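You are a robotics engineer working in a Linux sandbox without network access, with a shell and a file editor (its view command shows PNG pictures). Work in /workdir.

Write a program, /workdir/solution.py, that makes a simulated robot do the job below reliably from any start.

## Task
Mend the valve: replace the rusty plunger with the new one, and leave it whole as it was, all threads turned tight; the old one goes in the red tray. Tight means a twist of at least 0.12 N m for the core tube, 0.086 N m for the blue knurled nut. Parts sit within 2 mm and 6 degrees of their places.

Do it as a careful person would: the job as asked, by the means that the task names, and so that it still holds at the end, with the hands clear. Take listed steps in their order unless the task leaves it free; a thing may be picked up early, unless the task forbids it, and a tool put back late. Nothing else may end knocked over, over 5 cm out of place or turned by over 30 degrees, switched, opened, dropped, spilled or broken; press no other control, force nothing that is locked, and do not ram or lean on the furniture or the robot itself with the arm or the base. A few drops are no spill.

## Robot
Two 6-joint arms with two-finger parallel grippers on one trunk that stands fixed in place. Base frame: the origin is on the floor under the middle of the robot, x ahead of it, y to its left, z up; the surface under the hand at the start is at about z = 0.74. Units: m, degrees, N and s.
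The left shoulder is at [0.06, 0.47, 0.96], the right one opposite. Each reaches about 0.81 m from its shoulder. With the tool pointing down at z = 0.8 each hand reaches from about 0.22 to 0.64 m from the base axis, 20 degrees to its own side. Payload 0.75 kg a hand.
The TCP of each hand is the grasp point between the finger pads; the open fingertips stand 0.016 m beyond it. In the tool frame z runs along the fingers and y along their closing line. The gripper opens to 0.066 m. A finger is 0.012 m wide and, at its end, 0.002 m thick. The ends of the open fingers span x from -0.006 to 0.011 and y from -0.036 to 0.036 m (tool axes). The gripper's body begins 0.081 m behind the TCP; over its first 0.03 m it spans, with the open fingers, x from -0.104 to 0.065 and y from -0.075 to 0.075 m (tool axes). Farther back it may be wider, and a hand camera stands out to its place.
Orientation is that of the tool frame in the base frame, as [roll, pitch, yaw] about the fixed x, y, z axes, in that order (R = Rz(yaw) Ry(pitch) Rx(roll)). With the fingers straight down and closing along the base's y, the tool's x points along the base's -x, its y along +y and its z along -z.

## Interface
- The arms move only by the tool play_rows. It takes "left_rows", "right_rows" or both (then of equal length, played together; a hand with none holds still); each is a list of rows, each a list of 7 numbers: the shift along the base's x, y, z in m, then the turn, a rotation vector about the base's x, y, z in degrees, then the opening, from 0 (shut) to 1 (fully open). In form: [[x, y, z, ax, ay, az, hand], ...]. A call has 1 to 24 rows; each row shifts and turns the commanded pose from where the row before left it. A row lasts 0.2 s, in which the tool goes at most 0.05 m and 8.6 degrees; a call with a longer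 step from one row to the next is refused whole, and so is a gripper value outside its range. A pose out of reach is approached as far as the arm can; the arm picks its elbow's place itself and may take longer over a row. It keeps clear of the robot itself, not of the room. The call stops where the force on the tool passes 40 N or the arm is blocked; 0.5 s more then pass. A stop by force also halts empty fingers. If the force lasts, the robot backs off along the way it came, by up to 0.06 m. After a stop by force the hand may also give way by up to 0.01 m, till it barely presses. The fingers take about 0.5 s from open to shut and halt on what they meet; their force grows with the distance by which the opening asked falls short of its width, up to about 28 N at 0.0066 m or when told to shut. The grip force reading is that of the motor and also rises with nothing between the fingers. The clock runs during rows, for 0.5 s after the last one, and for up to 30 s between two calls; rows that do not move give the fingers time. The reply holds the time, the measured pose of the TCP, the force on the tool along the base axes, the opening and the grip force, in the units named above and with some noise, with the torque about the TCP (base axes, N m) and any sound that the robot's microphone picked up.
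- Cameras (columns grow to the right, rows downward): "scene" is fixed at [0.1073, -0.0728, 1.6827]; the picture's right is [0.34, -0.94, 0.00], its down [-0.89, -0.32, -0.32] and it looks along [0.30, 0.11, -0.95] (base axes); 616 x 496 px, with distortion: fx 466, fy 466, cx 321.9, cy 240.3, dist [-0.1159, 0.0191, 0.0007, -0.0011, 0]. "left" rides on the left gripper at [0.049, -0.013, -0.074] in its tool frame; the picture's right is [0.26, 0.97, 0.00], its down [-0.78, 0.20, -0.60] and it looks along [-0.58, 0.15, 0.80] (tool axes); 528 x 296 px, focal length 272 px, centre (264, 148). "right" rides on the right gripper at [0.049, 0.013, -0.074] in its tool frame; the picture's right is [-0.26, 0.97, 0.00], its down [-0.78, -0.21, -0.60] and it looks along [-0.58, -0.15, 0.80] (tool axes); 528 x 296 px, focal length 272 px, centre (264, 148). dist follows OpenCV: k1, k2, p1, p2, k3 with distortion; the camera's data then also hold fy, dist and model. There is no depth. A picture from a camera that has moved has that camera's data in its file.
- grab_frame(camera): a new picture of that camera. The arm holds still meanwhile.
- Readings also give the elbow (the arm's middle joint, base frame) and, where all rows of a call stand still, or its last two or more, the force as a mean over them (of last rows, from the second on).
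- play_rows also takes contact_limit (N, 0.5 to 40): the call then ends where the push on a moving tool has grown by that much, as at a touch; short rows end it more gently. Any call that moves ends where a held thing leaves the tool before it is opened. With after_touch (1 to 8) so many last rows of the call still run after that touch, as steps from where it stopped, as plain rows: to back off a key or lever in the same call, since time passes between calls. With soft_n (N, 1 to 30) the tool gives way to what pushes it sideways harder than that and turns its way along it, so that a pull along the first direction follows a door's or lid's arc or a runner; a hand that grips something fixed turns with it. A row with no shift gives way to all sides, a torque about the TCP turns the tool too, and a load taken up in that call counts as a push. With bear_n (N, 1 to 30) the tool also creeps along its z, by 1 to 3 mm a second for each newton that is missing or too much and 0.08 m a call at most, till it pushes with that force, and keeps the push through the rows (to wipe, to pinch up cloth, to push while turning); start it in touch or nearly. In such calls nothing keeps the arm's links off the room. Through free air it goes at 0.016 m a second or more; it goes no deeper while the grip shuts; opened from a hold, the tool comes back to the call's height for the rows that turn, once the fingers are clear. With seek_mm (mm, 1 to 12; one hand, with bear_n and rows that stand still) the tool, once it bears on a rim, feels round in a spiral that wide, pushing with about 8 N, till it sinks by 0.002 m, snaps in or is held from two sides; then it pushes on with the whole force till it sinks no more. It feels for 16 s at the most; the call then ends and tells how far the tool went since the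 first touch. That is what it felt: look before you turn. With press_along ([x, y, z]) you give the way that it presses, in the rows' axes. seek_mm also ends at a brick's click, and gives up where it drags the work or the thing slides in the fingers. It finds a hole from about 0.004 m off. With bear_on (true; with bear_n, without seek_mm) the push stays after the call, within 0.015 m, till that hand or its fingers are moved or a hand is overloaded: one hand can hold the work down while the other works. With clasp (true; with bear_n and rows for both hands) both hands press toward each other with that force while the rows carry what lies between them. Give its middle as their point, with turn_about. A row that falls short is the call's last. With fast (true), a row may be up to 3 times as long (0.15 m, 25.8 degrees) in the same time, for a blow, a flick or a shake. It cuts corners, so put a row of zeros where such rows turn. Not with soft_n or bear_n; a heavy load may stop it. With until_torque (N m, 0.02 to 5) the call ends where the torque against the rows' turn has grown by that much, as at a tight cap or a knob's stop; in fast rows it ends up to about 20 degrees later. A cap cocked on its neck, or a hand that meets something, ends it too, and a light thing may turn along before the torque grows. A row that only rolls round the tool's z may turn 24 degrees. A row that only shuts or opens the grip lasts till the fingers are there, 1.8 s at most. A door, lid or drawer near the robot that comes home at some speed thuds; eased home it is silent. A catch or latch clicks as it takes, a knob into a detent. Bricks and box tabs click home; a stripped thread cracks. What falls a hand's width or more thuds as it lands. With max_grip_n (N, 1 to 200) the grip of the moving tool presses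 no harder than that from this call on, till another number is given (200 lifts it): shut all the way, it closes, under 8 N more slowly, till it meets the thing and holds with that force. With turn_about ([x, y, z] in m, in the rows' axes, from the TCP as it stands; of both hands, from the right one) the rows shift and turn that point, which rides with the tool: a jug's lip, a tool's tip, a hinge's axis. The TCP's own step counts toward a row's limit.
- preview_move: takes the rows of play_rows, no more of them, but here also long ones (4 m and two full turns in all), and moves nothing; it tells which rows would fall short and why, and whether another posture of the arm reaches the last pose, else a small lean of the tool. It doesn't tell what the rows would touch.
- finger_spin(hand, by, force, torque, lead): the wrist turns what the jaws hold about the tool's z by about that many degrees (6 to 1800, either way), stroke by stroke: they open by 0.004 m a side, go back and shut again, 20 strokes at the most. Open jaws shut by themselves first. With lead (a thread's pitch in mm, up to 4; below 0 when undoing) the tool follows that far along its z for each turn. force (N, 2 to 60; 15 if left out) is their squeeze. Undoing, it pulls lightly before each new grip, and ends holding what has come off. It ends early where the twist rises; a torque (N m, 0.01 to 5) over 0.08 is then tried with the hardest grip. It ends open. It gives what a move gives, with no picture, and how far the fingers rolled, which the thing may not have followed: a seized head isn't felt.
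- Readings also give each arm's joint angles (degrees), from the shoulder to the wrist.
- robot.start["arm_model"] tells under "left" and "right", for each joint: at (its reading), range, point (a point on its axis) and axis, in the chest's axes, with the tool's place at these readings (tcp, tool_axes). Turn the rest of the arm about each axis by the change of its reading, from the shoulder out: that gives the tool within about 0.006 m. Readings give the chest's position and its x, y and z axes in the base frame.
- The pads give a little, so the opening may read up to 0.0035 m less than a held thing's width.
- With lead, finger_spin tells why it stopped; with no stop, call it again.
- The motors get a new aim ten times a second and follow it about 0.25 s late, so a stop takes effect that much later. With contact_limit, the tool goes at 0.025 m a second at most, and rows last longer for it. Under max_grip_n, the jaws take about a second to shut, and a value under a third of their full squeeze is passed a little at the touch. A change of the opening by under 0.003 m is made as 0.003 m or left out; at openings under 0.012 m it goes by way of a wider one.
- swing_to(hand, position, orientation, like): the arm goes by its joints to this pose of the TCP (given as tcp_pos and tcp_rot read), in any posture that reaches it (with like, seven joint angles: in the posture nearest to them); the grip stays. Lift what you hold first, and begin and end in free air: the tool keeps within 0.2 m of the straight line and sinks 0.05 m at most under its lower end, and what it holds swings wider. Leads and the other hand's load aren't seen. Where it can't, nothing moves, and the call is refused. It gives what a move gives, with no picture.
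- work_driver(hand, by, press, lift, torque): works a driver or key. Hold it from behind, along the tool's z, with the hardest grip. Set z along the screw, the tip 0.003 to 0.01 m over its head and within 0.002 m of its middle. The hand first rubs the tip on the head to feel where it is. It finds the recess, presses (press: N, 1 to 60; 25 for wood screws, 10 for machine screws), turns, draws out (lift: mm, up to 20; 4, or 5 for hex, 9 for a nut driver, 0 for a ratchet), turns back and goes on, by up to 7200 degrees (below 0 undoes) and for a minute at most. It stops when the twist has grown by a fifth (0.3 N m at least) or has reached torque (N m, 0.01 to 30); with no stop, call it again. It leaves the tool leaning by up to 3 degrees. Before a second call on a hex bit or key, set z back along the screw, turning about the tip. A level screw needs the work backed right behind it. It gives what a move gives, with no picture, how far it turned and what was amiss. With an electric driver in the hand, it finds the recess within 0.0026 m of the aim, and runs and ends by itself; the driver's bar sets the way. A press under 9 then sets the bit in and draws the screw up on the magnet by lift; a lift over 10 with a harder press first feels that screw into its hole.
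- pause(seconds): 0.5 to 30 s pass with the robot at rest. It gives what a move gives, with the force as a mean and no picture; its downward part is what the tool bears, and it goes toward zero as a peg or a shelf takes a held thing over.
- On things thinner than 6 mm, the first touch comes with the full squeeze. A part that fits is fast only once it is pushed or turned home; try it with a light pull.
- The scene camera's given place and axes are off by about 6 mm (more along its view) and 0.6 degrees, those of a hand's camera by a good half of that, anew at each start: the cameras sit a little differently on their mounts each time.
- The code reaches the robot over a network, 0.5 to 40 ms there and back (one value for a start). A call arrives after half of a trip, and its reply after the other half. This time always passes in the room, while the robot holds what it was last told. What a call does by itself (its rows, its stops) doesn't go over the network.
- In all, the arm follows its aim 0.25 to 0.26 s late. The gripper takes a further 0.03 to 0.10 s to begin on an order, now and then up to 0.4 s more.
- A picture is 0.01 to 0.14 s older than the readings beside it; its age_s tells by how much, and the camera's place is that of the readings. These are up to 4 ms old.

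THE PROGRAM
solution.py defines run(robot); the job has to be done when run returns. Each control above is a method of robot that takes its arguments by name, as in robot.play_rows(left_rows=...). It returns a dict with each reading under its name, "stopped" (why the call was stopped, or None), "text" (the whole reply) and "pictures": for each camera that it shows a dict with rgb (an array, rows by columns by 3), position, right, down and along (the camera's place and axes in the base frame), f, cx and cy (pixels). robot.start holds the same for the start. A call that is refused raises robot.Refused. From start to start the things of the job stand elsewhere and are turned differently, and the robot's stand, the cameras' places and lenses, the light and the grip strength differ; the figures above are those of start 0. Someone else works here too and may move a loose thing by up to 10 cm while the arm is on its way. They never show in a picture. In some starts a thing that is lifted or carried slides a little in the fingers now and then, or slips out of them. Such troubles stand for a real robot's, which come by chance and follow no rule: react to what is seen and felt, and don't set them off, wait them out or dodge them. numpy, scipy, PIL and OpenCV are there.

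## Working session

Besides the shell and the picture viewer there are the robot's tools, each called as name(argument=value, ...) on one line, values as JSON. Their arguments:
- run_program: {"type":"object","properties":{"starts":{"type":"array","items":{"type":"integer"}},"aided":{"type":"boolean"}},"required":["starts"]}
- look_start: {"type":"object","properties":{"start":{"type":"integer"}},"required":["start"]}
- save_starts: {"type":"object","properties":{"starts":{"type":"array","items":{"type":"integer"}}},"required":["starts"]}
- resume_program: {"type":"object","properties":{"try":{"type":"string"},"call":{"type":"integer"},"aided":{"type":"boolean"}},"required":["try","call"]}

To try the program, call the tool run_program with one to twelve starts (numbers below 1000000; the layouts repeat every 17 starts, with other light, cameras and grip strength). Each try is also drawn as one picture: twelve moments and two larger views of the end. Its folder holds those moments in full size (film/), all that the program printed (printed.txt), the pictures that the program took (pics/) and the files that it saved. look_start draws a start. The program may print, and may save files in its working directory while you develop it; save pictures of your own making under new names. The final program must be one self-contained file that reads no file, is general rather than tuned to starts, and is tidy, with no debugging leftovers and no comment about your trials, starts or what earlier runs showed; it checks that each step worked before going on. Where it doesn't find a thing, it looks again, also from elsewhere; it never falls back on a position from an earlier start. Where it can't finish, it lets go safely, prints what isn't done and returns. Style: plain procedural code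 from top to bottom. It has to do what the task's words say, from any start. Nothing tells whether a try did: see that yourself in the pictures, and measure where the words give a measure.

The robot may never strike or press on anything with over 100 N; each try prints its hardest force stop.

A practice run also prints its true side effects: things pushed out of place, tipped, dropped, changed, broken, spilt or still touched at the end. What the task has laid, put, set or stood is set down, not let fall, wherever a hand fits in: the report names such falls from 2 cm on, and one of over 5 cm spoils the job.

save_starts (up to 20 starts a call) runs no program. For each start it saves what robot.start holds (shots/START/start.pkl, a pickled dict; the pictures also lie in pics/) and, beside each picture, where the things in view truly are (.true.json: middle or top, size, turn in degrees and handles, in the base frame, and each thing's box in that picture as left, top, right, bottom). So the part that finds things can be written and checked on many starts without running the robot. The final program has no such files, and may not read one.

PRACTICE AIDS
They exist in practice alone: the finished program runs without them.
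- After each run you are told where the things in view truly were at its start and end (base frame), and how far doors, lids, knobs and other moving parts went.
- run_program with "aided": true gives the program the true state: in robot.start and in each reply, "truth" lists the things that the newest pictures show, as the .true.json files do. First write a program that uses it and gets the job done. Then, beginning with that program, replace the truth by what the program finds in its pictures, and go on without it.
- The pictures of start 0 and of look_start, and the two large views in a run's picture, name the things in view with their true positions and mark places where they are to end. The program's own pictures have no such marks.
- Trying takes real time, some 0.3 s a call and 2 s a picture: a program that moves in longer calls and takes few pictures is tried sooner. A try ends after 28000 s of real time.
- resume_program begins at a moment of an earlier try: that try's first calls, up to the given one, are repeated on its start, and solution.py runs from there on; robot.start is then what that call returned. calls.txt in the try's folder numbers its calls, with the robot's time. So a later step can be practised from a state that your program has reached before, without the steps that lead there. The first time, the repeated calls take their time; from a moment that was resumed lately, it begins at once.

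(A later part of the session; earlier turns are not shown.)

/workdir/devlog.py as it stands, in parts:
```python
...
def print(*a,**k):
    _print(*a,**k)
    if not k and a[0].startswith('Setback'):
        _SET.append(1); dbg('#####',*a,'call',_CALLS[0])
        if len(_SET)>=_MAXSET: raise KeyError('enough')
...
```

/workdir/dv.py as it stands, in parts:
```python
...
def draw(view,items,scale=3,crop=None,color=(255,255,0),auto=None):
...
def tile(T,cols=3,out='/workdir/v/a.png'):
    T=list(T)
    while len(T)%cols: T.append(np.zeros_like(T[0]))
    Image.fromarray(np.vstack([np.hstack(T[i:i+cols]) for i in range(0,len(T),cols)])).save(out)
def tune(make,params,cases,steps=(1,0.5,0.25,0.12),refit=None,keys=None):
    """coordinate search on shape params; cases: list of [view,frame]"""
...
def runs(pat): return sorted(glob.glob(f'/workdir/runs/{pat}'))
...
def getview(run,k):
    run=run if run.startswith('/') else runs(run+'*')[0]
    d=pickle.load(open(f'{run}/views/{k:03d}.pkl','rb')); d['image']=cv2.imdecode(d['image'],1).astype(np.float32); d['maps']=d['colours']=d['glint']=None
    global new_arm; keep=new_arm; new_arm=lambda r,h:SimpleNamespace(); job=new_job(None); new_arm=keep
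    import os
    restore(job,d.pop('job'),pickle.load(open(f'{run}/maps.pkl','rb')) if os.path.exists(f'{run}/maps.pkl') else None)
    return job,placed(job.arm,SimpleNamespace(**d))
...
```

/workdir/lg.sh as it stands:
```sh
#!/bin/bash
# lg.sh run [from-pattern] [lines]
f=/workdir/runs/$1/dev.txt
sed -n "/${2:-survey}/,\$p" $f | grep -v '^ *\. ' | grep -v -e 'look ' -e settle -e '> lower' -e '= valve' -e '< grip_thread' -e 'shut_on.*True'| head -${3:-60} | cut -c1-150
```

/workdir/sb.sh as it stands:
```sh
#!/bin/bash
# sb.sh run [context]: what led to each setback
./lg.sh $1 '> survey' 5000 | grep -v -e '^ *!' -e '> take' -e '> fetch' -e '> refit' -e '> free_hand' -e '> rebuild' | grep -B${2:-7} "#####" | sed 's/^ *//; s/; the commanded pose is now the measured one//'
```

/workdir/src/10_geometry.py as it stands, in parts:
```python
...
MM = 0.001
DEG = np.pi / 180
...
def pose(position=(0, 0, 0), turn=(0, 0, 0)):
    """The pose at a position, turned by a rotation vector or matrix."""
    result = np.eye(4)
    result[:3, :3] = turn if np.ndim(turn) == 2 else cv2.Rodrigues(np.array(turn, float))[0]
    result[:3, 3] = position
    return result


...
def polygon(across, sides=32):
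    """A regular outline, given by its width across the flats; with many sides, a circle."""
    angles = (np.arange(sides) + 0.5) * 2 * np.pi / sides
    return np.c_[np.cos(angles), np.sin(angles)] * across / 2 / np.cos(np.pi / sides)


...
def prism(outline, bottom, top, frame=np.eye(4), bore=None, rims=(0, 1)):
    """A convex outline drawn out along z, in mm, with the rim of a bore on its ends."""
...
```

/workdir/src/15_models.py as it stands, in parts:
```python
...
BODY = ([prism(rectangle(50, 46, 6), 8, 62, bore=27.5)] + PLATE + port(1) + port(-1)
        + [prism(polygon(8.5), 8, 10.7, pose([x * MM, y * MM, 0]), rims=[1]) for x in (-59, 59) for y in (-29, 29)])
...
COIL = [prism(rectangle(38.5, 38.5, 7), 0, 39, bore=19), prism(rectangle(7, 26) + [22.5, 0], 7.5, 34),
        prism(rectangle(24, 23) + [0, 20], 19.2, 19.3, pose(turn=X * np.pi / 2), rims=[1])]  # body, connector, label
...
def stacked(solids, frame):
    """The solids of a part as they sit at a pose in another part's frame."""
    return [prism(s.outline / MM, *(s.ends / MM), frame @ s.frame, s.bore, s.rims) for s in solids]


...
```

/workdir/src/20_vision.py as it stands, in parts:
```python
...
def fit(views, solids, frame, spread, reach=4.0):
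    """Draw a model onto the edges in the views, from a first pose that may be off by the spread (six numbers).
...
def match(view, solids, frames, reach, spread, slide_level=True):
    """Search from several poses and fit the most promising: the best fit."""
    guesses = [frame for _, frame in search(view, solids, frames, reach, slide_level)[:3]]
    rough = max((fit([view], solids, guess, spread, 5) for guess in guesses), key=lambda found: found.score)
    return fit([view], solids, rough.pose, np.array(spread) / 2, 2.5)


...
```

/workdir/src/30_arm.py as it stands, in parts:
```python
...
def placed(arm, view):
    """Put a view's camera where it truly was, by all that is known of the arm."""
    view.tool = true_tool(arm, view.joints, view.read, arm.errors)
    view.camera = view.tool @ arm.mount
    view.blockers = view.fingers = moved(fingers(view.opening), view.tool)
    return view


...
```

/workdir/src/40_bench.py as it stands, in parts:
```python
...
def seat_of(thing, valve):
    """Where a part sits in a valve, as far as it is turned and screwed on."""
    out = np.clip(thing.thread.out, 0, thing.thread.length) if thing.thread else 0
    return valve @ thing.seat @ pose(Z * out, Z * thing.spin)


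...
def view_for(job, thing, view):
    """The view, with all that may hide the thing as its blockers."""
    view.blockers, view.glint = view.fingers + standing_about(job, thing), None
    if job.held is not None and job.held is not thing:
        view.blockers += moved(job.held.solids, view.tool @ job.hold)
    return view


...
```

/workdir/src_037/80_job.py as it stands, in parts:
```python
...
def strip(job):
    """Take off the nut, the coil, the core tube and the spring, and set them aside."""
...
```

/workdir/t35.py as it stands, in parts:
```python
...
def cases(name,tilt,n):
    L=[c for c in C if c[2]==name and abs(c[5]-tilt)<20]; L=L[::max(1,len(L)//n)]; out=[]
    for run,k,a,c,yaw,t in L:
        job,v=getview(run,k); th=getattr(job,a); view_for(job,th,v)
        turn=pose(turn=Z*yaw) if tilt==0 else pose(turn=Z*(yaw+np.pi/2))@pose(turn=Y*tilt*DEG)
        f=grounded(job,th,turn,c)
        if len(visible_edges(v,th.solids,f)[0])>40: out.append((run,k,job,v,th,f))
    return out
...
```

```bash
cd /workdir && cat > t47.py <<'E'
from t35 import *
Ld=cases('nut',180,30); Lu=cases('nut',0,30)
print([ (t['size'],t['foot_top_z']) for t in [Lu[0][3].truth['blue knurled nut'],Ld[0][3].truth['blue knurled nut']]])
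cs=[]
for run in runs('045_*'):
    for k in (2,4,5,7,14):
        job,v=getview(run,14); job2,v=getview(run,k); v=placed(job.arm,v)
        valve=fit([v],BODY+stacked(COIL[:1],seat_of(job.coil,pose())),job.valve,[1.5*MM]*2+[.4*MM]+[.15*DEG]*3).pose; view_for(job,job.nut,v); cs.append([v,valve@job.nut.seat])
def make(D=19.9,zb=3,W=27.8,zt=13.0,T=26.3,top=14,b=11.3,bt=10.3): return [prism(polygon(W),zb,zt),prism(polygon(T),zt,top,bore=bt,rims=[1]),prism(polygon(D),0,zb,bore=b,rims=[0])]
def refit(S):
    for i,c in enumerate(cs): c[1]=fit([c[0]],S,c[1],[.3*MM,.3*MM,.01*MM,.02*DEG,.02*DEG,DEG],2).pose
p=tune(make,dict(zb=3,W=27.8,zt=13.0,T=26.3,top=14,bt=10.3),cs,refit=refit,steps=(.5,.25,.25,.12)); print(p)
E
python t47.py; grep -n -A14 "lower 0.008158" runs/045_start34/dev.txt | cut -c1-200; grep -B12 "lower 0.008158" runs/045_start34/dev.txt | cut -c1-140
```

```text
[([0.028, 0.028, 0.013], [0.74, 0.753]), ([0.028, 0.028, 0.013], [0.74, 0.753])]
{'zb': 3.37, 'W': 28.18, 'zt': 13.0, 'T': 26.68, 'top': 13.75, 'bt': 10.3}
993:      < lower 0.008158
994-      .  984.1 [422.4  91.8 855.2] tilt [ 0.4 -0.6] q6 150 F [-0.4, -0.2, -0.9] Tz 0.07 op 0.017 24.0 stopped in row 4 (left hand): the force on the tool passed its limit at 46 N (the readings are
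995-    ! insert stopped in row 4 (left hand): the force on the tool passed its limit at 46 N (the readings are from after the stop); the commanded pose is now the measured one
996-  ! refit stopped in row 4 (left hand): the force on the tool passed its limit at 46 N (the readings are from after the stop); the commanded pose is now the measured one
997-! rebuild stopped in row 4 (left hand): the force on the tool passed its limit at 46 N (the readings are from after the stop); the commanded pose is now the measured one
998-##### Setback: stopped in row 4 (left hand): the force on the tool passed its limit at 46 N (the readings are from after the stop); the commanded pose is now the measured one call 707
999-> free_hand  call 707
1000-  .  985.0 [423.2  91.9 852.8] tilt [ 0.6 -0.8] q6 149 F [1.2, -1.7, 1.0] Tz 0.06 op 0.017 24.1  stops so far: 1, the hardest at 46 N
1001-  .  987.0 [423.2  91.6 893.6] tilt [ 0.6 -0.6] q6 149 F [1.3, -0.6, -4.5] Tz 0.05 op 0.017 24.0  stops so far: 1, the hardest at 46 N
1002-  > park  call 709
1003-    .  994.8 [318.8 173.5 902.9] tilt [-2.4  0.4] q6 0 F [4.4, -3.3, -3.2] Tz 0.11 op 0.017 23.8  stops so far: 1, the hardest at 46 N
1004-    .  995.7 [313.6 180.4 891.2] tilt [-1.7  1.2] q6 1 F [4.0, -4.1, -2.3] Tz -0.06 op 0.017 23.9  stops so far: 1, the hardest at 46 N
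1005-    look 79 call 713
1006-    = hold core tube True <[-0.4  0.  48. ] z[   1    0 -100] y135> chg [ 0.  -0.   6.3  0.   0.   0. ]
1007-    = is_clear  -> True
        .  970.7 [421.4  93.1 864.4] tilt [ 0.8 -0.5] q6 149 F [1.0, -1.0, -0.3] Tz -0.05 op 0.017 24.0  
        .  971.9 [421.7  93.1 864.2] tilt [ 0.9 -0.5] q6 150 F [-0.4, 1.5, -0.8] Tz -0.04 op 0.017 24.4  
        .  973.0 [421.7  92.6 863.2] tilt [ 0.9 -0.7] q6 149 F [-0.3, 1.3, -0.5] Tz -0.09 op 0.017 24.3  
        .  974.1 [421.1  92.5 861. ] tilt [ 0.7 -0.6] q6 149 F [-2.3, 2.7, -0.5] Tz -0.1 op 0.017 24.0  
        .  975.2 [420.7  92.9 858.5] tilt [ 0.6 -0.5] q6 149 F [-2.5, 2.9, -0.8] Tz -0.08 op 0.017 24.2  
        .  976.3 [422.   92.5 857.6] tilt [ 1.1 -0.7] q6 149 F [-2.3, 2.6, -1.2] Tz -0.06 op 0.017 23.9  
        .  977.4 [421.7  92.9 853.1] tilt [ 0.8 -0.5] q6 149 F [-1.6, 2.6, -0.9] Tz -0.04 op 0.017 23.8  
        .  978.5 [421.1  92.8 850.4] tilt [ 0.7 -0.5] q6 149 F [1.7, -0.7, 0.6] Tz -0.11 op 0.017 24.3  
        .  979.6 [421.1  92.5 847.8] tilt [ 0.7 -0.5] q6 149 F [-0.1, 1.0, -0.1] Tz -0.07 op 0.017 23.4  
        .  980.8 [422.2  92.  845.6] tilt [ 0.9 -0.7] q6 149 F [1.5, -2.1, 3.0] Tz -0.19 op 0.017 24.2  
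        .  981.9 [422.2  91.9 845.6] tilt [ 1.1 -0.8] q6 149 F [1.8, -1.5, 7.2] Tz -0.24 op 0.017 23.7  
        .  983.0 [422.2  91.9 845.6] tilt [ 1.1 -0.9] q6 149 F [1.7, -0.9, 9.0] Tz -0.08 op 0.017 24.1  
      < lower 0.008158
```

```bash
cd /workdir && cat > t48.py <<'E'
import re,glob,sys,collections
R=collections.defaultdict(list)
for f in sorted(glob.glob(f'runs/{sys.argv[1]}_*/dev.txt')):
    ins=False
    for l in open(f):
        l=l.strip()
        if l.startswith('> insert'): ins=True
        elif l.startswith(('> start_thread','> in_valve','#####')): ins=False
        elif ins and l.startswith('= hold'):
            m=re.match(r'= hold (.*) (True|False) <\[(.*?)\]',l); name=m[1]; h=m[3].split()
        elif ins and l.startswith('< lower'): R[name].append('%s:%.1f(%s)'%(f.split('start')[1].split('/')[0],float(l.split()[-1])*1e3,h[2]))
for k,v in R.items(): print(k,' '.join(v))
E
python t48.py 045; ./sb.sh 045_start41 10
```

```text
new plunger 34:0.1(39.7) 35:0.5(38.4) 36:1.0(40.2) 37:-0.2(41.2) 38:0.5(38.7) 39:1.2(38.1) 41:0.3(40.8) 42:1.0(36.4) 43:0.2(39.) 45:0.7(38.4) 46:1.3(37.7) 67:1.2(37.1)
spring 34:-0.7(18.9) 35:0.1(19.1) 36:-0.3(21.7) 37:0.4(20.7) 38:-0.0(20.6) 39:0.4(18.7) 41:0.2(20.3) 42:0.2(20.8) 43:0.1(19.6) 45:0.5(18.7) 46:-0.0(19.1) 67:0.2(17.2)
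core tube 34:8.2(41.6) 34:5.6(41.1) 35:5.2(41.4) 36:5.3(41.3) 37:4.5(43.1) 38:5.5(42.1) 39:5.3(41.7) 41:1.5(45.2) 42:5.3(41.2) 43:29.4(40.9) 43:30.5(40.9) 43:5.5(40.9) 45:5.5(41.9) 46:5.0(42.3) 67:5.3(41.7)
coil 34:1.3(25.3) 35:1.7(24.5) 36:0.8(24.7) 37:0.9(23.8) 38:0.9(24.9) 39:1.0(22.9) 41:1.3(23.8) 42:1.4(23.2) 43:36.4(25.3) 43:38.0(25.3) 43:37.4(25.3) 43:1.2(25.4) 45:0.7(25.) 46:1.8(24.3) 67:1.0(24.8)
nut 34:10.5(18.7) 35:10.2(19.5) 36:10.2(19.3) 37:9.5(19.6) 38:10.8(18.6) 39:10.5(19.1) 41:10.3(17.2) 42:10.4(18.9) 43:10.5(19.2) 45:9.9(16.4) 46:10.1(18.) 67:8.7(18.8)
> grip_thread core tube -2.793 call 270
= match fit 0.74 m0.00 n299 <[369.9  53.4 796.5] z[  1   0 100] y135>
> grip_thread core tube -2.793 call 293
= match fit 0.76 m0.00 n304 <[369.9  53.4 797.3] z[  1   0 100] y-166>
= comes_off  -> False
> grip_thread core tube -2.793 call 306
= match fit 0.78 m0.00 n304 <[369.8  53.5 798.9] z[  1   0 100] y-166>
= comes_off  -> True
> draw_up <[369.2  53.6 825.6] z[   0   -1 -100] y-75> 0.045 call 317
> park  call 331
##### Setback: stopped in row 2 (left hand): the held thing left the tool call 332
> strip  call 336
> in_valve core tube call 336
= match fit 0.70 m0.00 n170 <[370.5  52.6 798.3] z[  0   0 100] y-113>
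< in_valve True
> unscrew core tube call 341
> grip_thread core tube -2.793 call 341
< lower 1.636e-05
= match fit 0.78 m0.00 n302 <[369.8  53.4 799.5] z[  1   0 100] y-53>
##### Setback: stopped in row 7 (left hand): the force on the tool passed its limit at 48 N (the readings are from after the stop); the commanded pose
--
< in_valve True
= best_hold spring 0 -> (0.2978, <[ 3.6  0.  20.5] z[   0    0 -100] y30>)
> grasp spring <[ 3.6  0.  20.5] z[   0    0 -100] y30> call 441
< lower -0.001133
< grasp <[ 4.4  0.1 19.5] z[   0    0 -100] y30>
> draw_up <[371.7  49.7 838.6] z[   0    0 -100] y119> 0.012 call 457
> park  call 462
= hold spring True <[ 1.8 -0.2 19.4] z[   0    0 -100] y30> chg [-2.6 -0.2 -0.2 -0.  -0.2 -0. ]
= is_clear  -> True
> put_down <[294.8 183.3 738.8] z[  0   0 100] y135> call 466
##### Setback: stopped in row 4 (left hand): the held thing left the tool call 468
```

```bash
cd /workdir && sed -n '/> unscrew core tube call 341/,/> park/p' runs/045_start41/dev.txt | cut -c1-135 | sed 's/^ *//' | head -60; echo; sed -n '/> insert/,$p' runs/045_start43/dev.txt | awk '/hold core tube/{f=1} f' | cut -c1-120 | sed 's/^ *//' | head -64
```

```text
> unscrew core tube call 341
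> grip_thread core tube -2.793 call 341
.  523.0 [347.5  79.  897.7] tilt [-1.2  1.4] q6 1 F [1.9, -2.0, -2.6] Tz -0.04 op 0.0659 0.0  
.  529.8 [367.6  56.7 896.1] tilt [ 1.5 -0.6] q6 -158 F [-4.0, 5.0, -0.3] Tz 0.07 op 0.0659 0.0  
.  530.7 [373.   52.4 902.8] tilt [ 0.6 -0.4] q6 -159 F [-4.4, 5.6, -0.1] Tz 0.06 op 0.0659 0.0  
.  531.8 [373.1  52.4 902.8] tilt [ 0.6 -0.4] q6 -159 F [-4.9, 4.7, -0.7] Tz 0.08 op 0.054 0.1  
> lower <[369.8  53.3 824.1] z[   0    0 -100] y-33> call 346
.  533.0 [372.3  51.4 899.5] tilt [ 0.1 -0.5] q6 -159 F [-1.1, 1.0, 0.8] Tz 0.11 op 0.054 0.1  
.  534.1 [369.8  52.5 892.4] tilt [-0.7 -0.1] q6 -159 F [-1.3, 2.1, 0.5] Tz 0.04 op 0.054 0.1  
.  535.3 [370.5  53.8 886.2] tilt [-0.5  0.2] q6 -158 F [0.2, -1.2, 1.3] Tz 0.08 op 0.054 0.0  
.  536.4 [370.8  53.  881.6] tilt [-0.5  0. ] q6 -159 F [-0.2, -0.2, 1.9] Tz 0.03 op 0.054 0.1  
.  537.6 [368.9  53.4 874.2] tilt [-0.9  0.1] q6 -159 F [0.5, -0.6, 1.6] Tz 0.04 op 0.054 0.1  
.  538.7 [370.   53.9 870.5] tilt [-0.6  0.2] q6 -159 F [0.4, -0.8, 2.2] Tz 0.01 op 0.054 0.0  
.  539.9 [370.2  53.4 863.3] tilt [-0.5  0. ] q6 -159 F [0.4, -0.5, 1.5] Tz 0.08 op 0.054 0.0  
.  541.0 [369.5  53.5 856.5] tilt [-0.7 -0.1] q6 -159 F [0.3, -1.1, 0.6] Tz 0.09 op 0.054 0.0  
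.  542.2 [369.4  54.6 851.1] tilt [-0.8  0.3] q6 -159 F [-2.3, 2.4, 1.6] Tz 0.05 op 0.054 0.1  
.  543.3 [370.   53.4 845.1] tilt [-0.6 -0.1] q6 -159 F [-1.9, 2.3, 1.7] Tz 0.03 op 0.054 0.0  
.  544.5 [369.7  53.3 840. ] tilt [-0.6 -0.3] q6 -159 F [0.8, -1.2, 2.7] Tz 0.06 op 0.054 0.1  
.  545.6 [370.   53.8 832.9] tilt [-0.6 -0.1] q6 -159 F [-2.3, 1.5, 1.7] Tz 0.05 op 0.054 0.1  
.  546.8 [369.9  53.  828.5] tilt [-0.8 -0.2] q6 -159 F [-0.3, -0.8, 1.7] Tz 0.09 op 0.054 0.1  
.  547.9 [370.2  53.8 826. ] tilt [-0.6  0.1] q6 -159 F [-1.4, 2.7, 1.4] Tz 0.04 op 0.054 0.1  
.  549.0 [370.2  53.3 825.1] tilt [-0.6 -0.1] q6 -159 F [-1.7, 1.8, 0.4] Tz 0.05 op 0.054 0.0  
.  550.3 [369.1  53.6 824.1] tilt [-0.9 -0.1] q6 -159 F [-0.5, 0.1, 1.1] Tz 0.0 op 0.054 0.1  
< lower 1.636e-05
.  551.2 [369.8  53.4 824.1] tilt [-0.7 -0.1] q6 -160 F [-1.8, 1.8, 1.7] Tz 0.06 op 0.054 0.1  
look 35 call 364
= valve 0.67 n453 [ 0.   0.1  0.3  0.  -0.  -0.1]
= match fit 0.78 m0.00 n302 <[369.8  53.4 799.5] z[  1   0 100] y-53>
.  553.0 [369.9  54.8 819.9] tilt [0.3 0.4] q6 -148 F [4.4, -5.5, -2.1] Tz -0.07 op 0.054 0.0  
.  554.1 [370.2  53.1 825.8] tilt [ 0.6 -0.3] q6 -147 F [4.5, -5.4, -2.2] Tz 0.06 op 0.054 0.0  
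.  555.3 [369.3  54.9 826.1] tilt [0.4 0.2] q6 -148 F [-1.6, 1.8, -0.5] Tz 0.06 op 0.054 0.1  
.  556.5 [370.7  52.1 827.1] tilt [ 0.8 -0.5] q6 -147 F [-0.3, 1.9, 1.1] Tz 0.07 op 0.054 0.0  
.  557.6 [369.7  53.  825.8] tilt [ 0.5 -0.2] q6 -148 F [0.3, 0.1, 0.6] Tz 0.02 op 0.054 0.0  
.  558.7 [368.3  55.1 823.6] tilt [-0.   0.4] q6 -148 F [-4.2, 5.9, 0.7] Tz 0.06 op 0.054 0.2  
.  559.9 [370.1  52.9 823.4] tilt [ 0.6 -0.2] q6 -148 F [-2.0, 0.9, 0.7] Tz 0.01 op 0.054 0.0  
= settle <[369.8  53.4 824.4] z[   0    0 -100] y-23> -> True
.  561.0 [370.4  53.2 823.4] tilt [ 0.6 -0.1] q6 -148 F [-2.2, 2.7, -0.6] Tz 0.04 op 0.0356 32.6  
.  562.0 [370.4  53.2 823.4] tilt [ 0.6 -0.1] q6 -148 F [-4.0, 3.6, 0.6] Tz 0.03 op 0.0356 33.0  
= shut_on core tube 0.036 -> True
< grip_thread <[369.8  53.4 799.4] z[  0   0 100] y-53>
.  563.8 [380.6  80.8 824.7] tilt [-0.7  4.5] q6 -58 F [-3.0, 3.6, 0.1] Tz 0.05 op 0.0 23.3 stopped in row 7 (left hand): the force
! unscrew stopped in row 7 (left hand): the force on the tool passed its limit at 48 N (the readings are from after the stop); the co
! strip stopped in row 7 (left hand): the force on the tool passed its limit at 48 N (the readings are from after the stop); the comman
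##### Setback: stopped in row 7 (left hand): the force on the tool passed its limit at 48 N (the readings are from after the stop); the
> free_hand  call 374
.  564.9 [381.3  80.  825.6] tilt [-0.5  4.5] q6 -59 F [-0.9, 2.5, -3.2] Tz -0.03 op 0.0 23.0  stops so far: 1, the hardest at 48 N
.  566.1 [382.9  77.8 825.8] tilt [-0.   3.8] q6 -59 F [1.5, -2.4, -1.8] Tz 0.03 op 0.0101 0.1  stops so far: 1, the hardest at 48 N
.  567.8 [385.7  74.6 906.6] tilt [0.5 3.4] q6 -59 F [0.4, -0.2, -3.1] Tz 0.04 op 0.0101 0.0  stops so far: 1, the hardest at 48 N
> strip  call 377
> unscrew core tube call 377
> grip_thread core tube -2.793 call 377
.  572.2 [369.3  48.8 914.3] tilt [-2.  -1.2] q6 -160 F [-3.3, 4.5, 0.4] Tz 0.0 op 0.0101 0.0  stops so far: 1, the hardest at 48
.  573.1 [366.3  48.8 900. ] tilt [-0.1  0.1] q6 -159 F [2.8, -4.2, 0.5] Tz -0.06 op 0.0101 0.0  stops so far: 1, the hardest at 
.  574.3 [366.2  49.3 897.6] tilt [0.  0.1] q6 -159 F [4.0, -4.9, 0.4] Tz -0.02 op 0.054 0.0  stops so far: 1, the hardest at 48 
> lower <[369.8  53.3 824.1] z[   0    0 -100] y-33> call 380
.  575.4 [366.6  53.2 889.2] tilt [0.3 1.5] q6 -157 F [0.7, -1.6, 1.0] Tz 0.04 op 0.054 0.1  stops so far: 1, the hardest at 48
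.  576.6 [367.3  53.6 881.7] tilt [0.9 1.2] q6 -157 F [0.2, -1.4, 1.0] Tz 0.11 op 0.054 0.1  stops so far: 1, the hardest at 48
.  577.7 [367.4  52.5 874.7] tilt [0.9 0.9] q6 -158 F [-1.7, 2.2, 0.7] Tz 0.04 op 0.054 0.0  stops so far: 1, the hardest at 48
.  578.9 [367.9  52.3 869.1] tilt [1.1 0.6] q6 -157 F [-0.4, -0.6, 1.9] Tz 0.04 op 0.054 0.0  stops so far: 1, the hardest at 4
.  580.0 [368.4  53.3 861.1] tilt [1.1 0.7] q6 -158 F [-0.8, 0.6, 0.8] Tz 0.04 op 0.054 0.0  stops so far: 1, the hardest at 48

= best_hold core tube 2.793 -> (4.239, <[-0.  0. 44.] z[   0    0 -100] y150>)
> take core tube <[-0.  0. 44.] z[   0    0 -100] y150> call 630
> grasp core tube <[-0.  0. 44.] z[   0    0 -100] y150> call 630
.  946.8 [483.2 126.6 867.7] tilt [-0.1  0.3] q6 -5 F [-2.2, 1.6, -0.6] Tz 0.07 op 0.0661 0.1  
.  947.8 [485.5 125.7 869.3] tilt [0.1 0. ] q6 -6 F [-7.8, 5.6, 0.1] Tz 0.04 op 0.0661 0.1  
look 53 call 633
= convincing fit 0.69 m0.61 n144 <[487.  125.7 737.9] z[  0   0 100] y-17> -> True
.  949.2 [488.1 124.2 868.5] tilt [ 0.6 -0.4] q6 -7 F [-1.5, 0.9, -0.2] Tz 0.11 op 0.0661 0.1  
.  950.3 [486.6 126.8 867.9] tilt [-0.3 -0.2] q6 -7 F [-1.4, 0.1, 0.1] Tz 0.08 op 0.0661 0.0  
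.  954.0 [486.5 127.1 866.6] tilt [-0.3 -0.2] q6 -7 F [2.5, -1.8, 0.2] Tz 0.08 op 0.03 0.0  
.  955.4 [487.3 126.6 832.6] tilt [-0.  -0.5] q6 -7 F [0.7, -0.8, 2.4] Tz 0.0 op 0.03 0.0  
look 54 call 638
= convincing fit 0.78 m0.70 n178 <[486.9 125.6 737.8] z[  0   0 100] y-15> -> True
> lower <[486.9 125.7 781.8] z[   0    0 -100] y135> call 638
.  956.7 [486.  127.3 824.3] tilt [ 0.1 -0.4] q6 -6 F [0.9, -1.5, 1.6] Tz 0.05 op 0.03 0.1  
.  957.9 [486.8 126.  819.1] tilt [ 0.3 -0.7] q6 -6 F [-0.6, 1.1, 0.6] Tz 0.06 op 0.03 0.0  
.  959.0 [486.2 126.2 812. ] tilt [ 0.3 -0.6] q6 -6 F [-0.4, 1.7, 2.3] Tz 0.09 op 0.03 0.0  
.  960.2 [485.6 126.6 804.5] tilt [ 0.1 -0.4] q6 -6 F [-3.7, 3.3, 1.3] Tz 0.06 op 0.03 0.1  
.  961.3 [487.2 124.  800.2] tilt [ 0.4 -1. ] q6 -6 F [-1.6, 0.9, 2.1] Tz 0.04 op 0.03 0.0  
.  962.5 [485.8 126.4 792.4] tilt [ 0.1 -0.1] q6 -5 F [-2.4, 2.9, 0.6] Tz 0.08 op 0.03 0.0  
.  963.6 [486.6 126.  786.7] tilt [ 0.3 -0.2] q6 -6 F [-3.0, 2.3, 0.4] Tz 0.02 op 0.03 0.1  
.  964.8 [486.7 125.4 784.3] tilt [ 0.5 -0.3] q6 -5 F [-3.4, 3.6, 1.5] Tz 0.06 op 0.03 0.1  
.  966.0 [486.8 125.2 783.4] tilt [ 0.4 -0.4] q6 -6 F [-3.2, 1.8, 1.3] Tz 0.05 op 0.03 0.1  
.  967.1 [487.6 124.8 782.7] tilt [ 0.8 -0.3] q6 -5 F [1.0, -0.8, 0.9] Tz 0.04 op 0.03 0.1  
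.  968.3 [485.5 126.6 780.7] tilt [0.2 0.2] q6 -5 F [-3.5, 4.2, 1.0] Tz 0.02 op 0.03 0.0  
< lower -0.001123
.  969.4 [486.5 125.7 780.5] tilt [ 0.5 -0.1] q6 -5 F [-2.1, 2.7, 1.5] Tz 0.01 op 0.03 0.0  
= settle <[486.9 125.7 781.8] z[   0    0 -100] y135> -> True
.  970.6 [486.5 125.7 780.5] tilt [ 0.5 -0.1] q6 -5 F [-4.6, 4.3, 2.4] Tz 0.08 op 0.0175 32.4  
.  971.5 [486.5 125.7 780.5] tilt [ 0.5 -0.1] q6 -5 F [-5.2, 5.0, 1.5] Tz 0.06 op 0.0175 32.7  
= shut_on core tube 0.0176 -> True
< grasp <[-0.1  0.2 42.8] z[  -1    0 -100] y150>
.  972.9 [484.7 126.6 785.5] tilt [-0.   0.2] q6 -6 F [1.6, -1.7, -4.3] Tz 0.01 op 0.0175 33.3  
> insert  call 653
.  974.5 [484.7 126.1 895.6] tilt [-0.1  0.4] q6 -6 F [3.4, -1.8, -4.3] Tz -0.04 op 0.0175 32.7  
.  977.3 [410.   -6.6 897.4] tilt [ 2.7 -3.1] q6 39 F [1.4, 0.8, 0.1] Tz -0.03 op 0.0175 33.1  
.  978.4 [410.4  -7.3 893.5] tilt [ 2.6 -3. ] q6 39 F [3.0, -3.8, -0.2] Tz 0.01 op 0.0175 33.3  
look 55 call 657
= hold core tube True <[-0.3  0.1 41.1] z[   0    0 -100] y150> chg [-0.2  0.1 -1.7  0.1 -0.4 -0. ]
.  980.1 [411.1  -4.3 882.3] tilt [ 2.3 -2.6] q6 40 F [6.9, -8.2, -0.4] Tz -0.05 op 0.0175 32.3  
look 56 call 659
= hold core tube True <[-0.3  0.1 40.9] z[   0    0 -100] y150> chg [ 0.  -0.  -0.2  0.  -0.1 -0. ]
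= valve 0.73 n294 [-0.4  0.3  0.2  0.  -0.   0. ]
> lower <[411.4  -4.4 835.7] z[   1   -2 -100] y165> call 659
.  981.8 [409.8  -1.4 875.3] tilt [ 1.6 -2. ] q6 40 F [6.4, -9.7, -2.2] Tz -0.05 op 0.0175 32.9  
.  983.0 [409.6  -2.  873.1] tilt [ 1.6 -2.4] q6 39 F [1.2, -2.8, -3.8] Tz -0.04 op 0.0175 33.7  
.  984.1 [410.3  -2.6 873.8] tilt [ 1.8 -2.5] q6 39 F [4.7, -5.7, -1.7] Tz -0.06 op 0.0175 32.6  
.  985.3 [410.9  -2.5 872.4] tilt [ 2.  -2.5] q6 39 F [5.3, -6.1, -1.9] Tz -0.06 op 0.0175 33.3  
.  986.4 [409.9  -2.5 870.3] tilt [ 1.7 -2.5] q6 39 F [0.5, -0.4, -3.1] Tz -0.03 op 0.0175 33.0  
.  987.6 [410.9  -3.  871.6] tilt [ 2.  -2.7] q6 39 F [1.2, -1.5, -2.9] Tz -0.03 op 0.0175 32.9  
.  988.7 [409.5  -2.  865.6] tilt [ 1.6 -2.6] q6 39 F [2.8, -4.4, -3.1] Tz -0.06 op 0.0175 33.2  
.  989.9 [409.9  -2.2 865.6] tilt [ 1.7 -2.6] q6 39 F [-0.3, 0.2, -2.6] Tz -0.03 op 0.0175 32.6  
.  991.0 [410.5  -3.  864. ] tilt [ 1.9 -2.9] q6 39 F [6.0, -7.9, -2.1] Tz -0.08 op 0.0175 33.2  
.  992.2 [411.1  -2.5 866.8] tilt [ 2.  -2.7] q6 39 F [-2.0, 3.0, -0.9] Tz -0.01 op 0.0175 32.8  
.  993.4 [410.8  -3.1 865. ] tilt [ 1.7 -2.6] q6 39 F [-7.1, 9.1, -2.5] Tz 0.01 op 0.0175 32.7  
< lower 0.02941
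.  994.5 [412.9  -3.9 882.8] tilt [ 2.4 -2.8] q6 39 F [-0.1, -0.2, -4.8] Tz -0.05 op 0.0175 32.8  
look 57 call 672
= hold core tube True <[-0.3  0.1 40.9] z[   0    0 -100] y150> chg [-0.   0.   0.  -0.  -0.1 -0. ]
= valve 0.73 n269 [-0.4  0.4 -0.  -0.   0.   0. ]
> lower <[412.7  -4.2 835.5] z[   1   -2 -100] y165> call 672
.  996.3 [411.6  -2.5 879.2] tilt [ 2.  -2.5] q6 40 F [5.4, -6.2, -1.5] Tz -0.05 op 0.0175 32.9  
.  997.4 [410.8  -3.2 878.1] tilt [ 1.9 -2.6] q6 39 F [7.7, -9.3, -1.9] Tz -0.03 op 0.0175 33.1  
.  998.6 [411.2  -2.3 878.5] tilt [ 1.9 -2.4] q6 39 F [0.5, -1.0, -3.0] Tz -0.04 op 0.0175 32.8  
```

```bash
cd /workdir && ls runs/045_start41 runs/045_start41/film; grep -n -E "^ *(37[0-9]|380)\b" runs/045_start41/calls.txt | cut -c1-400; grep -E "563\.8" runs/045_start41/dev.txt | cut -c100-600; cat > t49.py <<'E'
from dv import *
T=[]
for k in (32,33,34,35,36,37):
    job,v=getview('045_start41',k); print(k,v.t,v.stack[-1],{n:(t['centre'],t['yaw'],t['tilt']) for n,t in v.truth.items() if n in('core tube',)},v.joints/DEG); T.append(draw(v,[],scale=1.2))
tile(T,3)
E
python t49.py
```

```text
runs/045_start41:
calls.txt
dev.txt
film
film.png
maps.pkl
pics
printed.txt
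solution.py
truth.pkl
views

runs/045_start41/film:
00_0s.png
01_35s.png
02_116s.png
03_169s.png
04_268s.png
05_369s.png
06_564s.png
07_772s.png
08_955s.png
09_1117s.png
10_1373s.png
11_1554s.png
370:370 558.7 s play_rows
371:371 559.9 s play_rows
372:372 561.0 s play_rows
373:373 562.0 s play_rows
374:374 563.8 s play_rows
375:375 564.9 s play_rows
376:376 566.1 s play_rows
377:377 567.8 s play_rows
378:378 572.2 s play_rows
379:379 573.1 s play_rows
380:380 574.3 s play_rows
pped in row 7 (left hand): the force on the tool passed its limit at 48 N (the readings are from after the stop); the commanded pose is now the measured one stops so far: 1, the hardest at 48 N
32 454.7 grip_thread {'core tube': ([0.375, 0.055, 0.832], 134.0, 0)} [  53.46   41.6    72.68   -0.47   63.73 -159.59]
33 475.5 grip_thread {'core tube': ([0.375, 0.055, 0.833], 74.0, 0)} [  53.32   41.93   71.68   -0.1    65.54 -159.18]
34 521.8 in_valve {'core tube': ([0.375, 0.055, 0.834], 7.0, 0)} [53.56 31.58 76.44 -0.25 72.2   1.4 ]
35 551.2 grip_thread {'core tube': ([0.375, 0.055, 0.834], 7.0, 0)} [  53.17   41.95   71.47    0.28   65.53 -159.97]
36 589.0 grip_thread {'core tube': ([0.375, 0.055, 0.834], -16.0, 0)} [  53.68   41.99   72.1    -0.99   65.42 -160.12]
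37 625.4 park {'core tube': ([0.444, 0.221, 0.889], 120.0, 0)} [33.81 25.08 89.77 -1.32 63.99  5.32]
```

View /workdir/v/a.png

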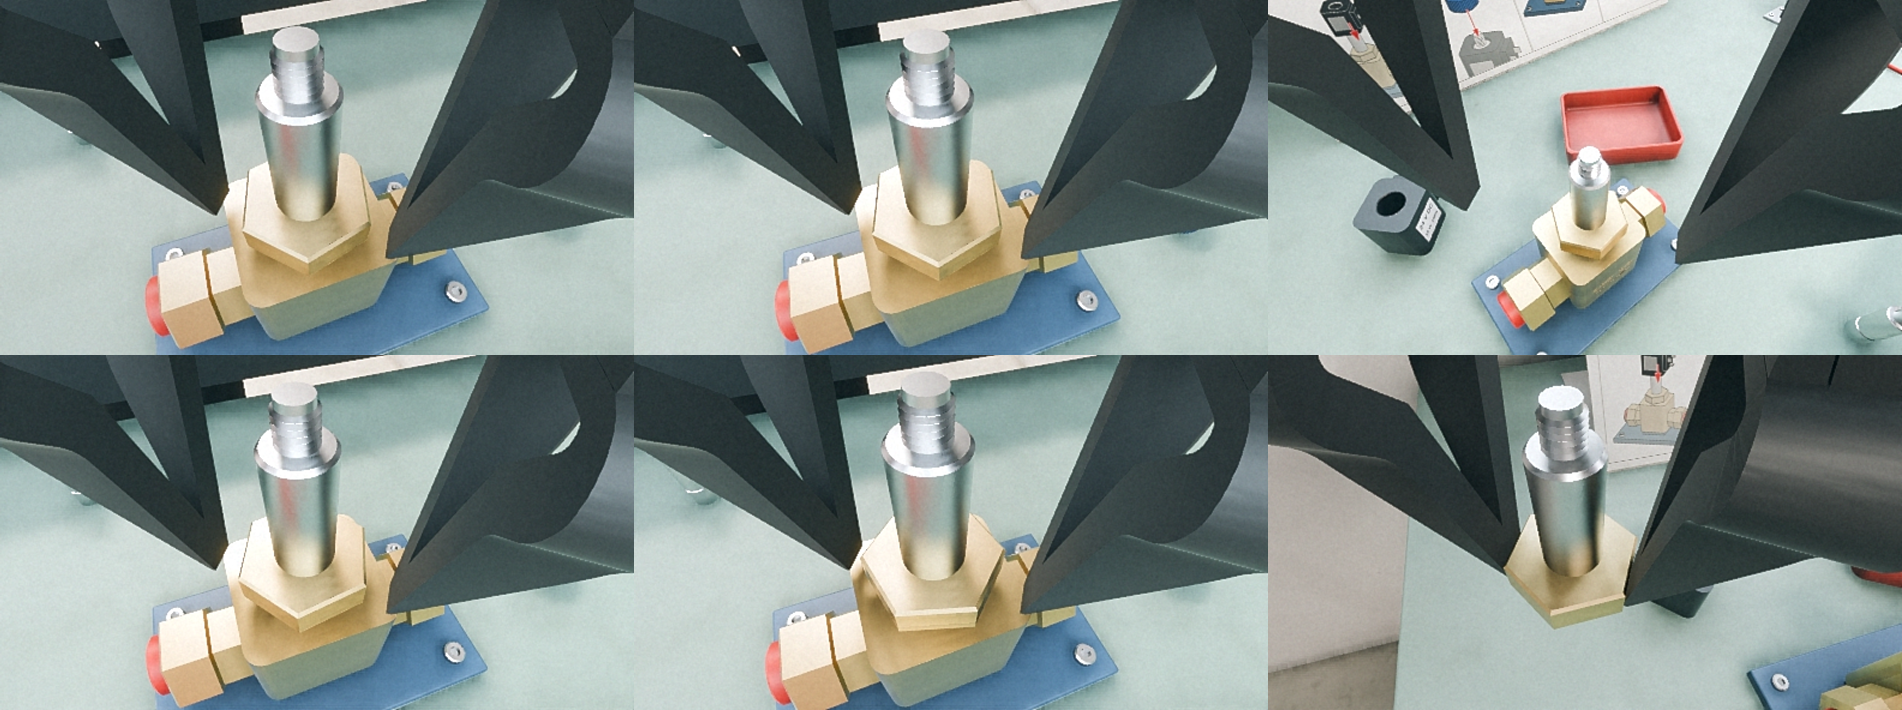

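```bash
cd /workdir && ./lg.sh 045_start38 '> unscrew core' 400 | grep -v -e '> grip_thread' | sed 's/^ *//' | awk '/comes_off  -> True/{f=1} f' | head -100 | cut -c1-130
```

```text
= comes_off  -> True
> draw_up <[428.8 204.8 825.2] z[   1    1 -100] y-60> 0.045 call 297
> park  call 310
= hold core tube True <[ 2.1 -0.2 30.9] z[ -10    0 -100] y-149> chg [ 2.  -0.4  6.2  0.1  5.8 -0. ]
= is_clear  -> True
> put_down <[298.5 164.  739.6] z[  0   0 100] y-120> call 315
< lower 0.00659
= convincing fit 0.58 m0.53 n151 <[298.8 163.1 739.5] z[  0   1 100] y-119> -> True
> in_valve spring call 340
= match fit 0.26 m0.00 n40 <[428.7 204.7 819.5] z[  0   0 100] y90>
= match fit 0.28 m0.00 n40 <[427.6 203.8 818.6] z[  0   0 100] y90>
< in_valve False
! strip the spring isn't in its place
##### Setback: the spring isn't in its place call 350
> free_hand  call 350
> strip  call 351
> in_valve spring call 351
= match fit 0.24 m0.00 n40 <[427.6 203.6 819.3] z[  0   0 100] y90>
= match fit 0.26 m0.00 n47 <[428.1 203.1 819.6] z[  0   0 100] y90>
< in_valve False
> hunt spring call 356
> recognise spring call 369
= leads spring -> fit 0.74 m0.28 n40 <[295.5 186.7 745.7] z[  3 100   0] y-128>
> examine spring call 369
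= leads spring -> fit 0.69 m0.32 n115 <[296.2 204.7 745.8] z[   1 -100    0] y-87>
= convincing fit 0.69 m0.32 n115 <[296.2 204.7 745.8] z[   1 -100    0] y-87> -> True
< examine True
< recognise True
< hunt True
> discard  call 381
= best_hold rusty plunger -> (2.209, <[18.   0.  37.4] z[-50   0 -87] y17>)
> take rusty plunger <[18.   0.  37.4] z[-50   0 -87] y17> call 381
> grasp rusty plunger <[18.   0.  37.4] z[-50   0 -87] y17> call 381
< lower -5.751e-05
< grasp <[16.6  0.3 37. ] z[-49   0 -87] y17>
> draw_up <[427.  208.3 822.6] z[ 12 -48 -87] y105> 0.02 call 398
= hold rusty plunger True <[16.2 -0.2 37. ] z[-49   0 -87] y17> chg [-0.3 -0.2  0.  -0.  -0.   0. ]
= convincing fit 0.49 m0.33 n152 <[518.5  14.  738. ] z[  0   0 100] y89> -> True
> put_down <[518.5  14.  743.6] z[  0   0 100] y120> call 410
< lower 0.00999
= convincing fit 0.75 m0.62 n101 <[520.   14.  744.1] z[ -1   1 100] y131> -> True
> rebuild  call 428
> refit new plunger call 428
> fetch new plunger 0 call 428
= best_hold new plunger 0 -> (0.08487, <[ 3.6  0.  40. ] z[   0    0 -100] y120>)
> take new plunger <[ 3.6  0.  40. ] z[   0    0 -100] y120> call 428
> grasp new plunger <[ 3.6  0.  40. ] z[   0    0 -100] y120> call 428
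= convincing fit 0.55 m0.27 n83 <[399.1 102.8 739.3] z[  0   0 100] y-1> -> True
= convincing fit 0.58 m0.25 n104 <[399.1 102.9 739.4] z[  0   0 100] y2> -> True
< lower 8.513e-05
< grasp <[ 3.2 -0.4 39.9] z[  -1    0 -100] y120>
> insert  call 450
= hold new plunger True <[ 3.4 -0.2 40.3] z[   0    0 -100] y120> chg [ 0.3 -0.2  0.4 -0.1 -0.2 -0. ]
= hold new plunger True <[ 4.  -0.4 38.7] z[   1    0 -100] y120> chg [ 0.6 -0.2 -1.7 -0.1 -0.5 -0. ]
< lower 0.0004821
> in_valve new plunger call 478
= match fit 0.77 m0.00 n43 <[428.6 203.8 781.4] z[  0   0 100] y30>
< in_valve True
> refit spring call 483
> fetch spring 0 call 483
> shift spring call 483
= best_hold spring -> (10.82, <[11.2  0.  18.9] z[-77   0 -64] y180>)
= best_hold spring -> (1.752, <[-6.7  0.  10.7] z[98  0 17] y180>)
> take spring <[-6.7  0.  10.7] z[98  0 17] y180> call 483
> grasp spring <[-6.7  0.  10.7] z[98  0 17] y180> call 483
= convincing fit 0.63 m0.22 n37 <[296.4 204.7 745.8] z[   5 -100    0] y110> -> True
= convincing fit 0.60 m0.32 n65 <[296.1 204.8 745.4] z[   0 -100    0] y50> -> True
< lower -0.0001526
< grasp <[-7.6  0.9 10. ] z[99  0 17] y180>
> park  call 501
= hold spring True <[-5.6 -0.  11.6] z[99  0 17] y180> chg [ 2.  -0.   1.6 -0.   0.   0. ]
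= is_clear  -> True
> put_down <[505.5 326.3 745.6] z[-26  97   0] y105> call 506
< lower 0.006804
= convincing fit 0.59 m0.37 n63 <[507.  324.4 745.3] z[-31  95   0] y34> -> True
> examine spring call 530
= leads spring -> fit 0.71 m0.31 n119 <[501.9 340.2 745.5] z[ 26 -97   0] y105>
= convincing fit 0.71 m0.31 n119 <[501.9 340.2 745.5] z[ 26 -97   0] y105> -> True
< examine True
> shift spring call 545
= best_hold spring -> (8.954, <[-3.3  0.  19.4] z[ 71   0 -71] y0>)
= best_hold spring -> (0.3814, <[14.1  0.  12.5] z[-100    0    0] y0>)
> take spring <[14.1  0.  12.5] z[-100    0    0] y0> call 545
> grasp spring <[14.1  0.  12.5] z[-100    0    0] y0> call 545
= convincing fit 0.68 m0.33 n40 <[501.7 340.3 745.4] z[ 30 -95   0] y107> -> True
= convincing fit 0.58 m0.35 n66 <[502.2 339.4 745.2] z[ 27 -96   0] y111> -> True
< lower -0.0007159
< grasp <[14.7  0.5 11.3] z[-100    0    0] y180>
> park  call 567
= hold spring True <[14.9 -0.  10.9] z[-99   0  14] y-0> chg [ 0.2 -0.  -0.4  0.   8.  -0. ]
= is_clear  -> True
> put_down <[355.5 374.  745.6] z[100   0   0] y0> call 571
< lower 0.005671
= convincing fit 0.58 m0.32 n67 <[356.3 372.8 745.3] z[100   1   1] y15> -> True
> examine spring call 594
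= leads spring -> fit 0.75 m0.37 n103 <[355.5 372.8 745.7] z[100  -2   0] y-4>
= convincing fit 0.75 m0.37 n103 <[355.5 372.8 745.7] z[100  -2   0] y-4> -> True
< examine True
> shift spring call 609
= best_hold spring -> (8.026, <[11.2  0.  18.9] z[-77   0 -64] y180>)
```

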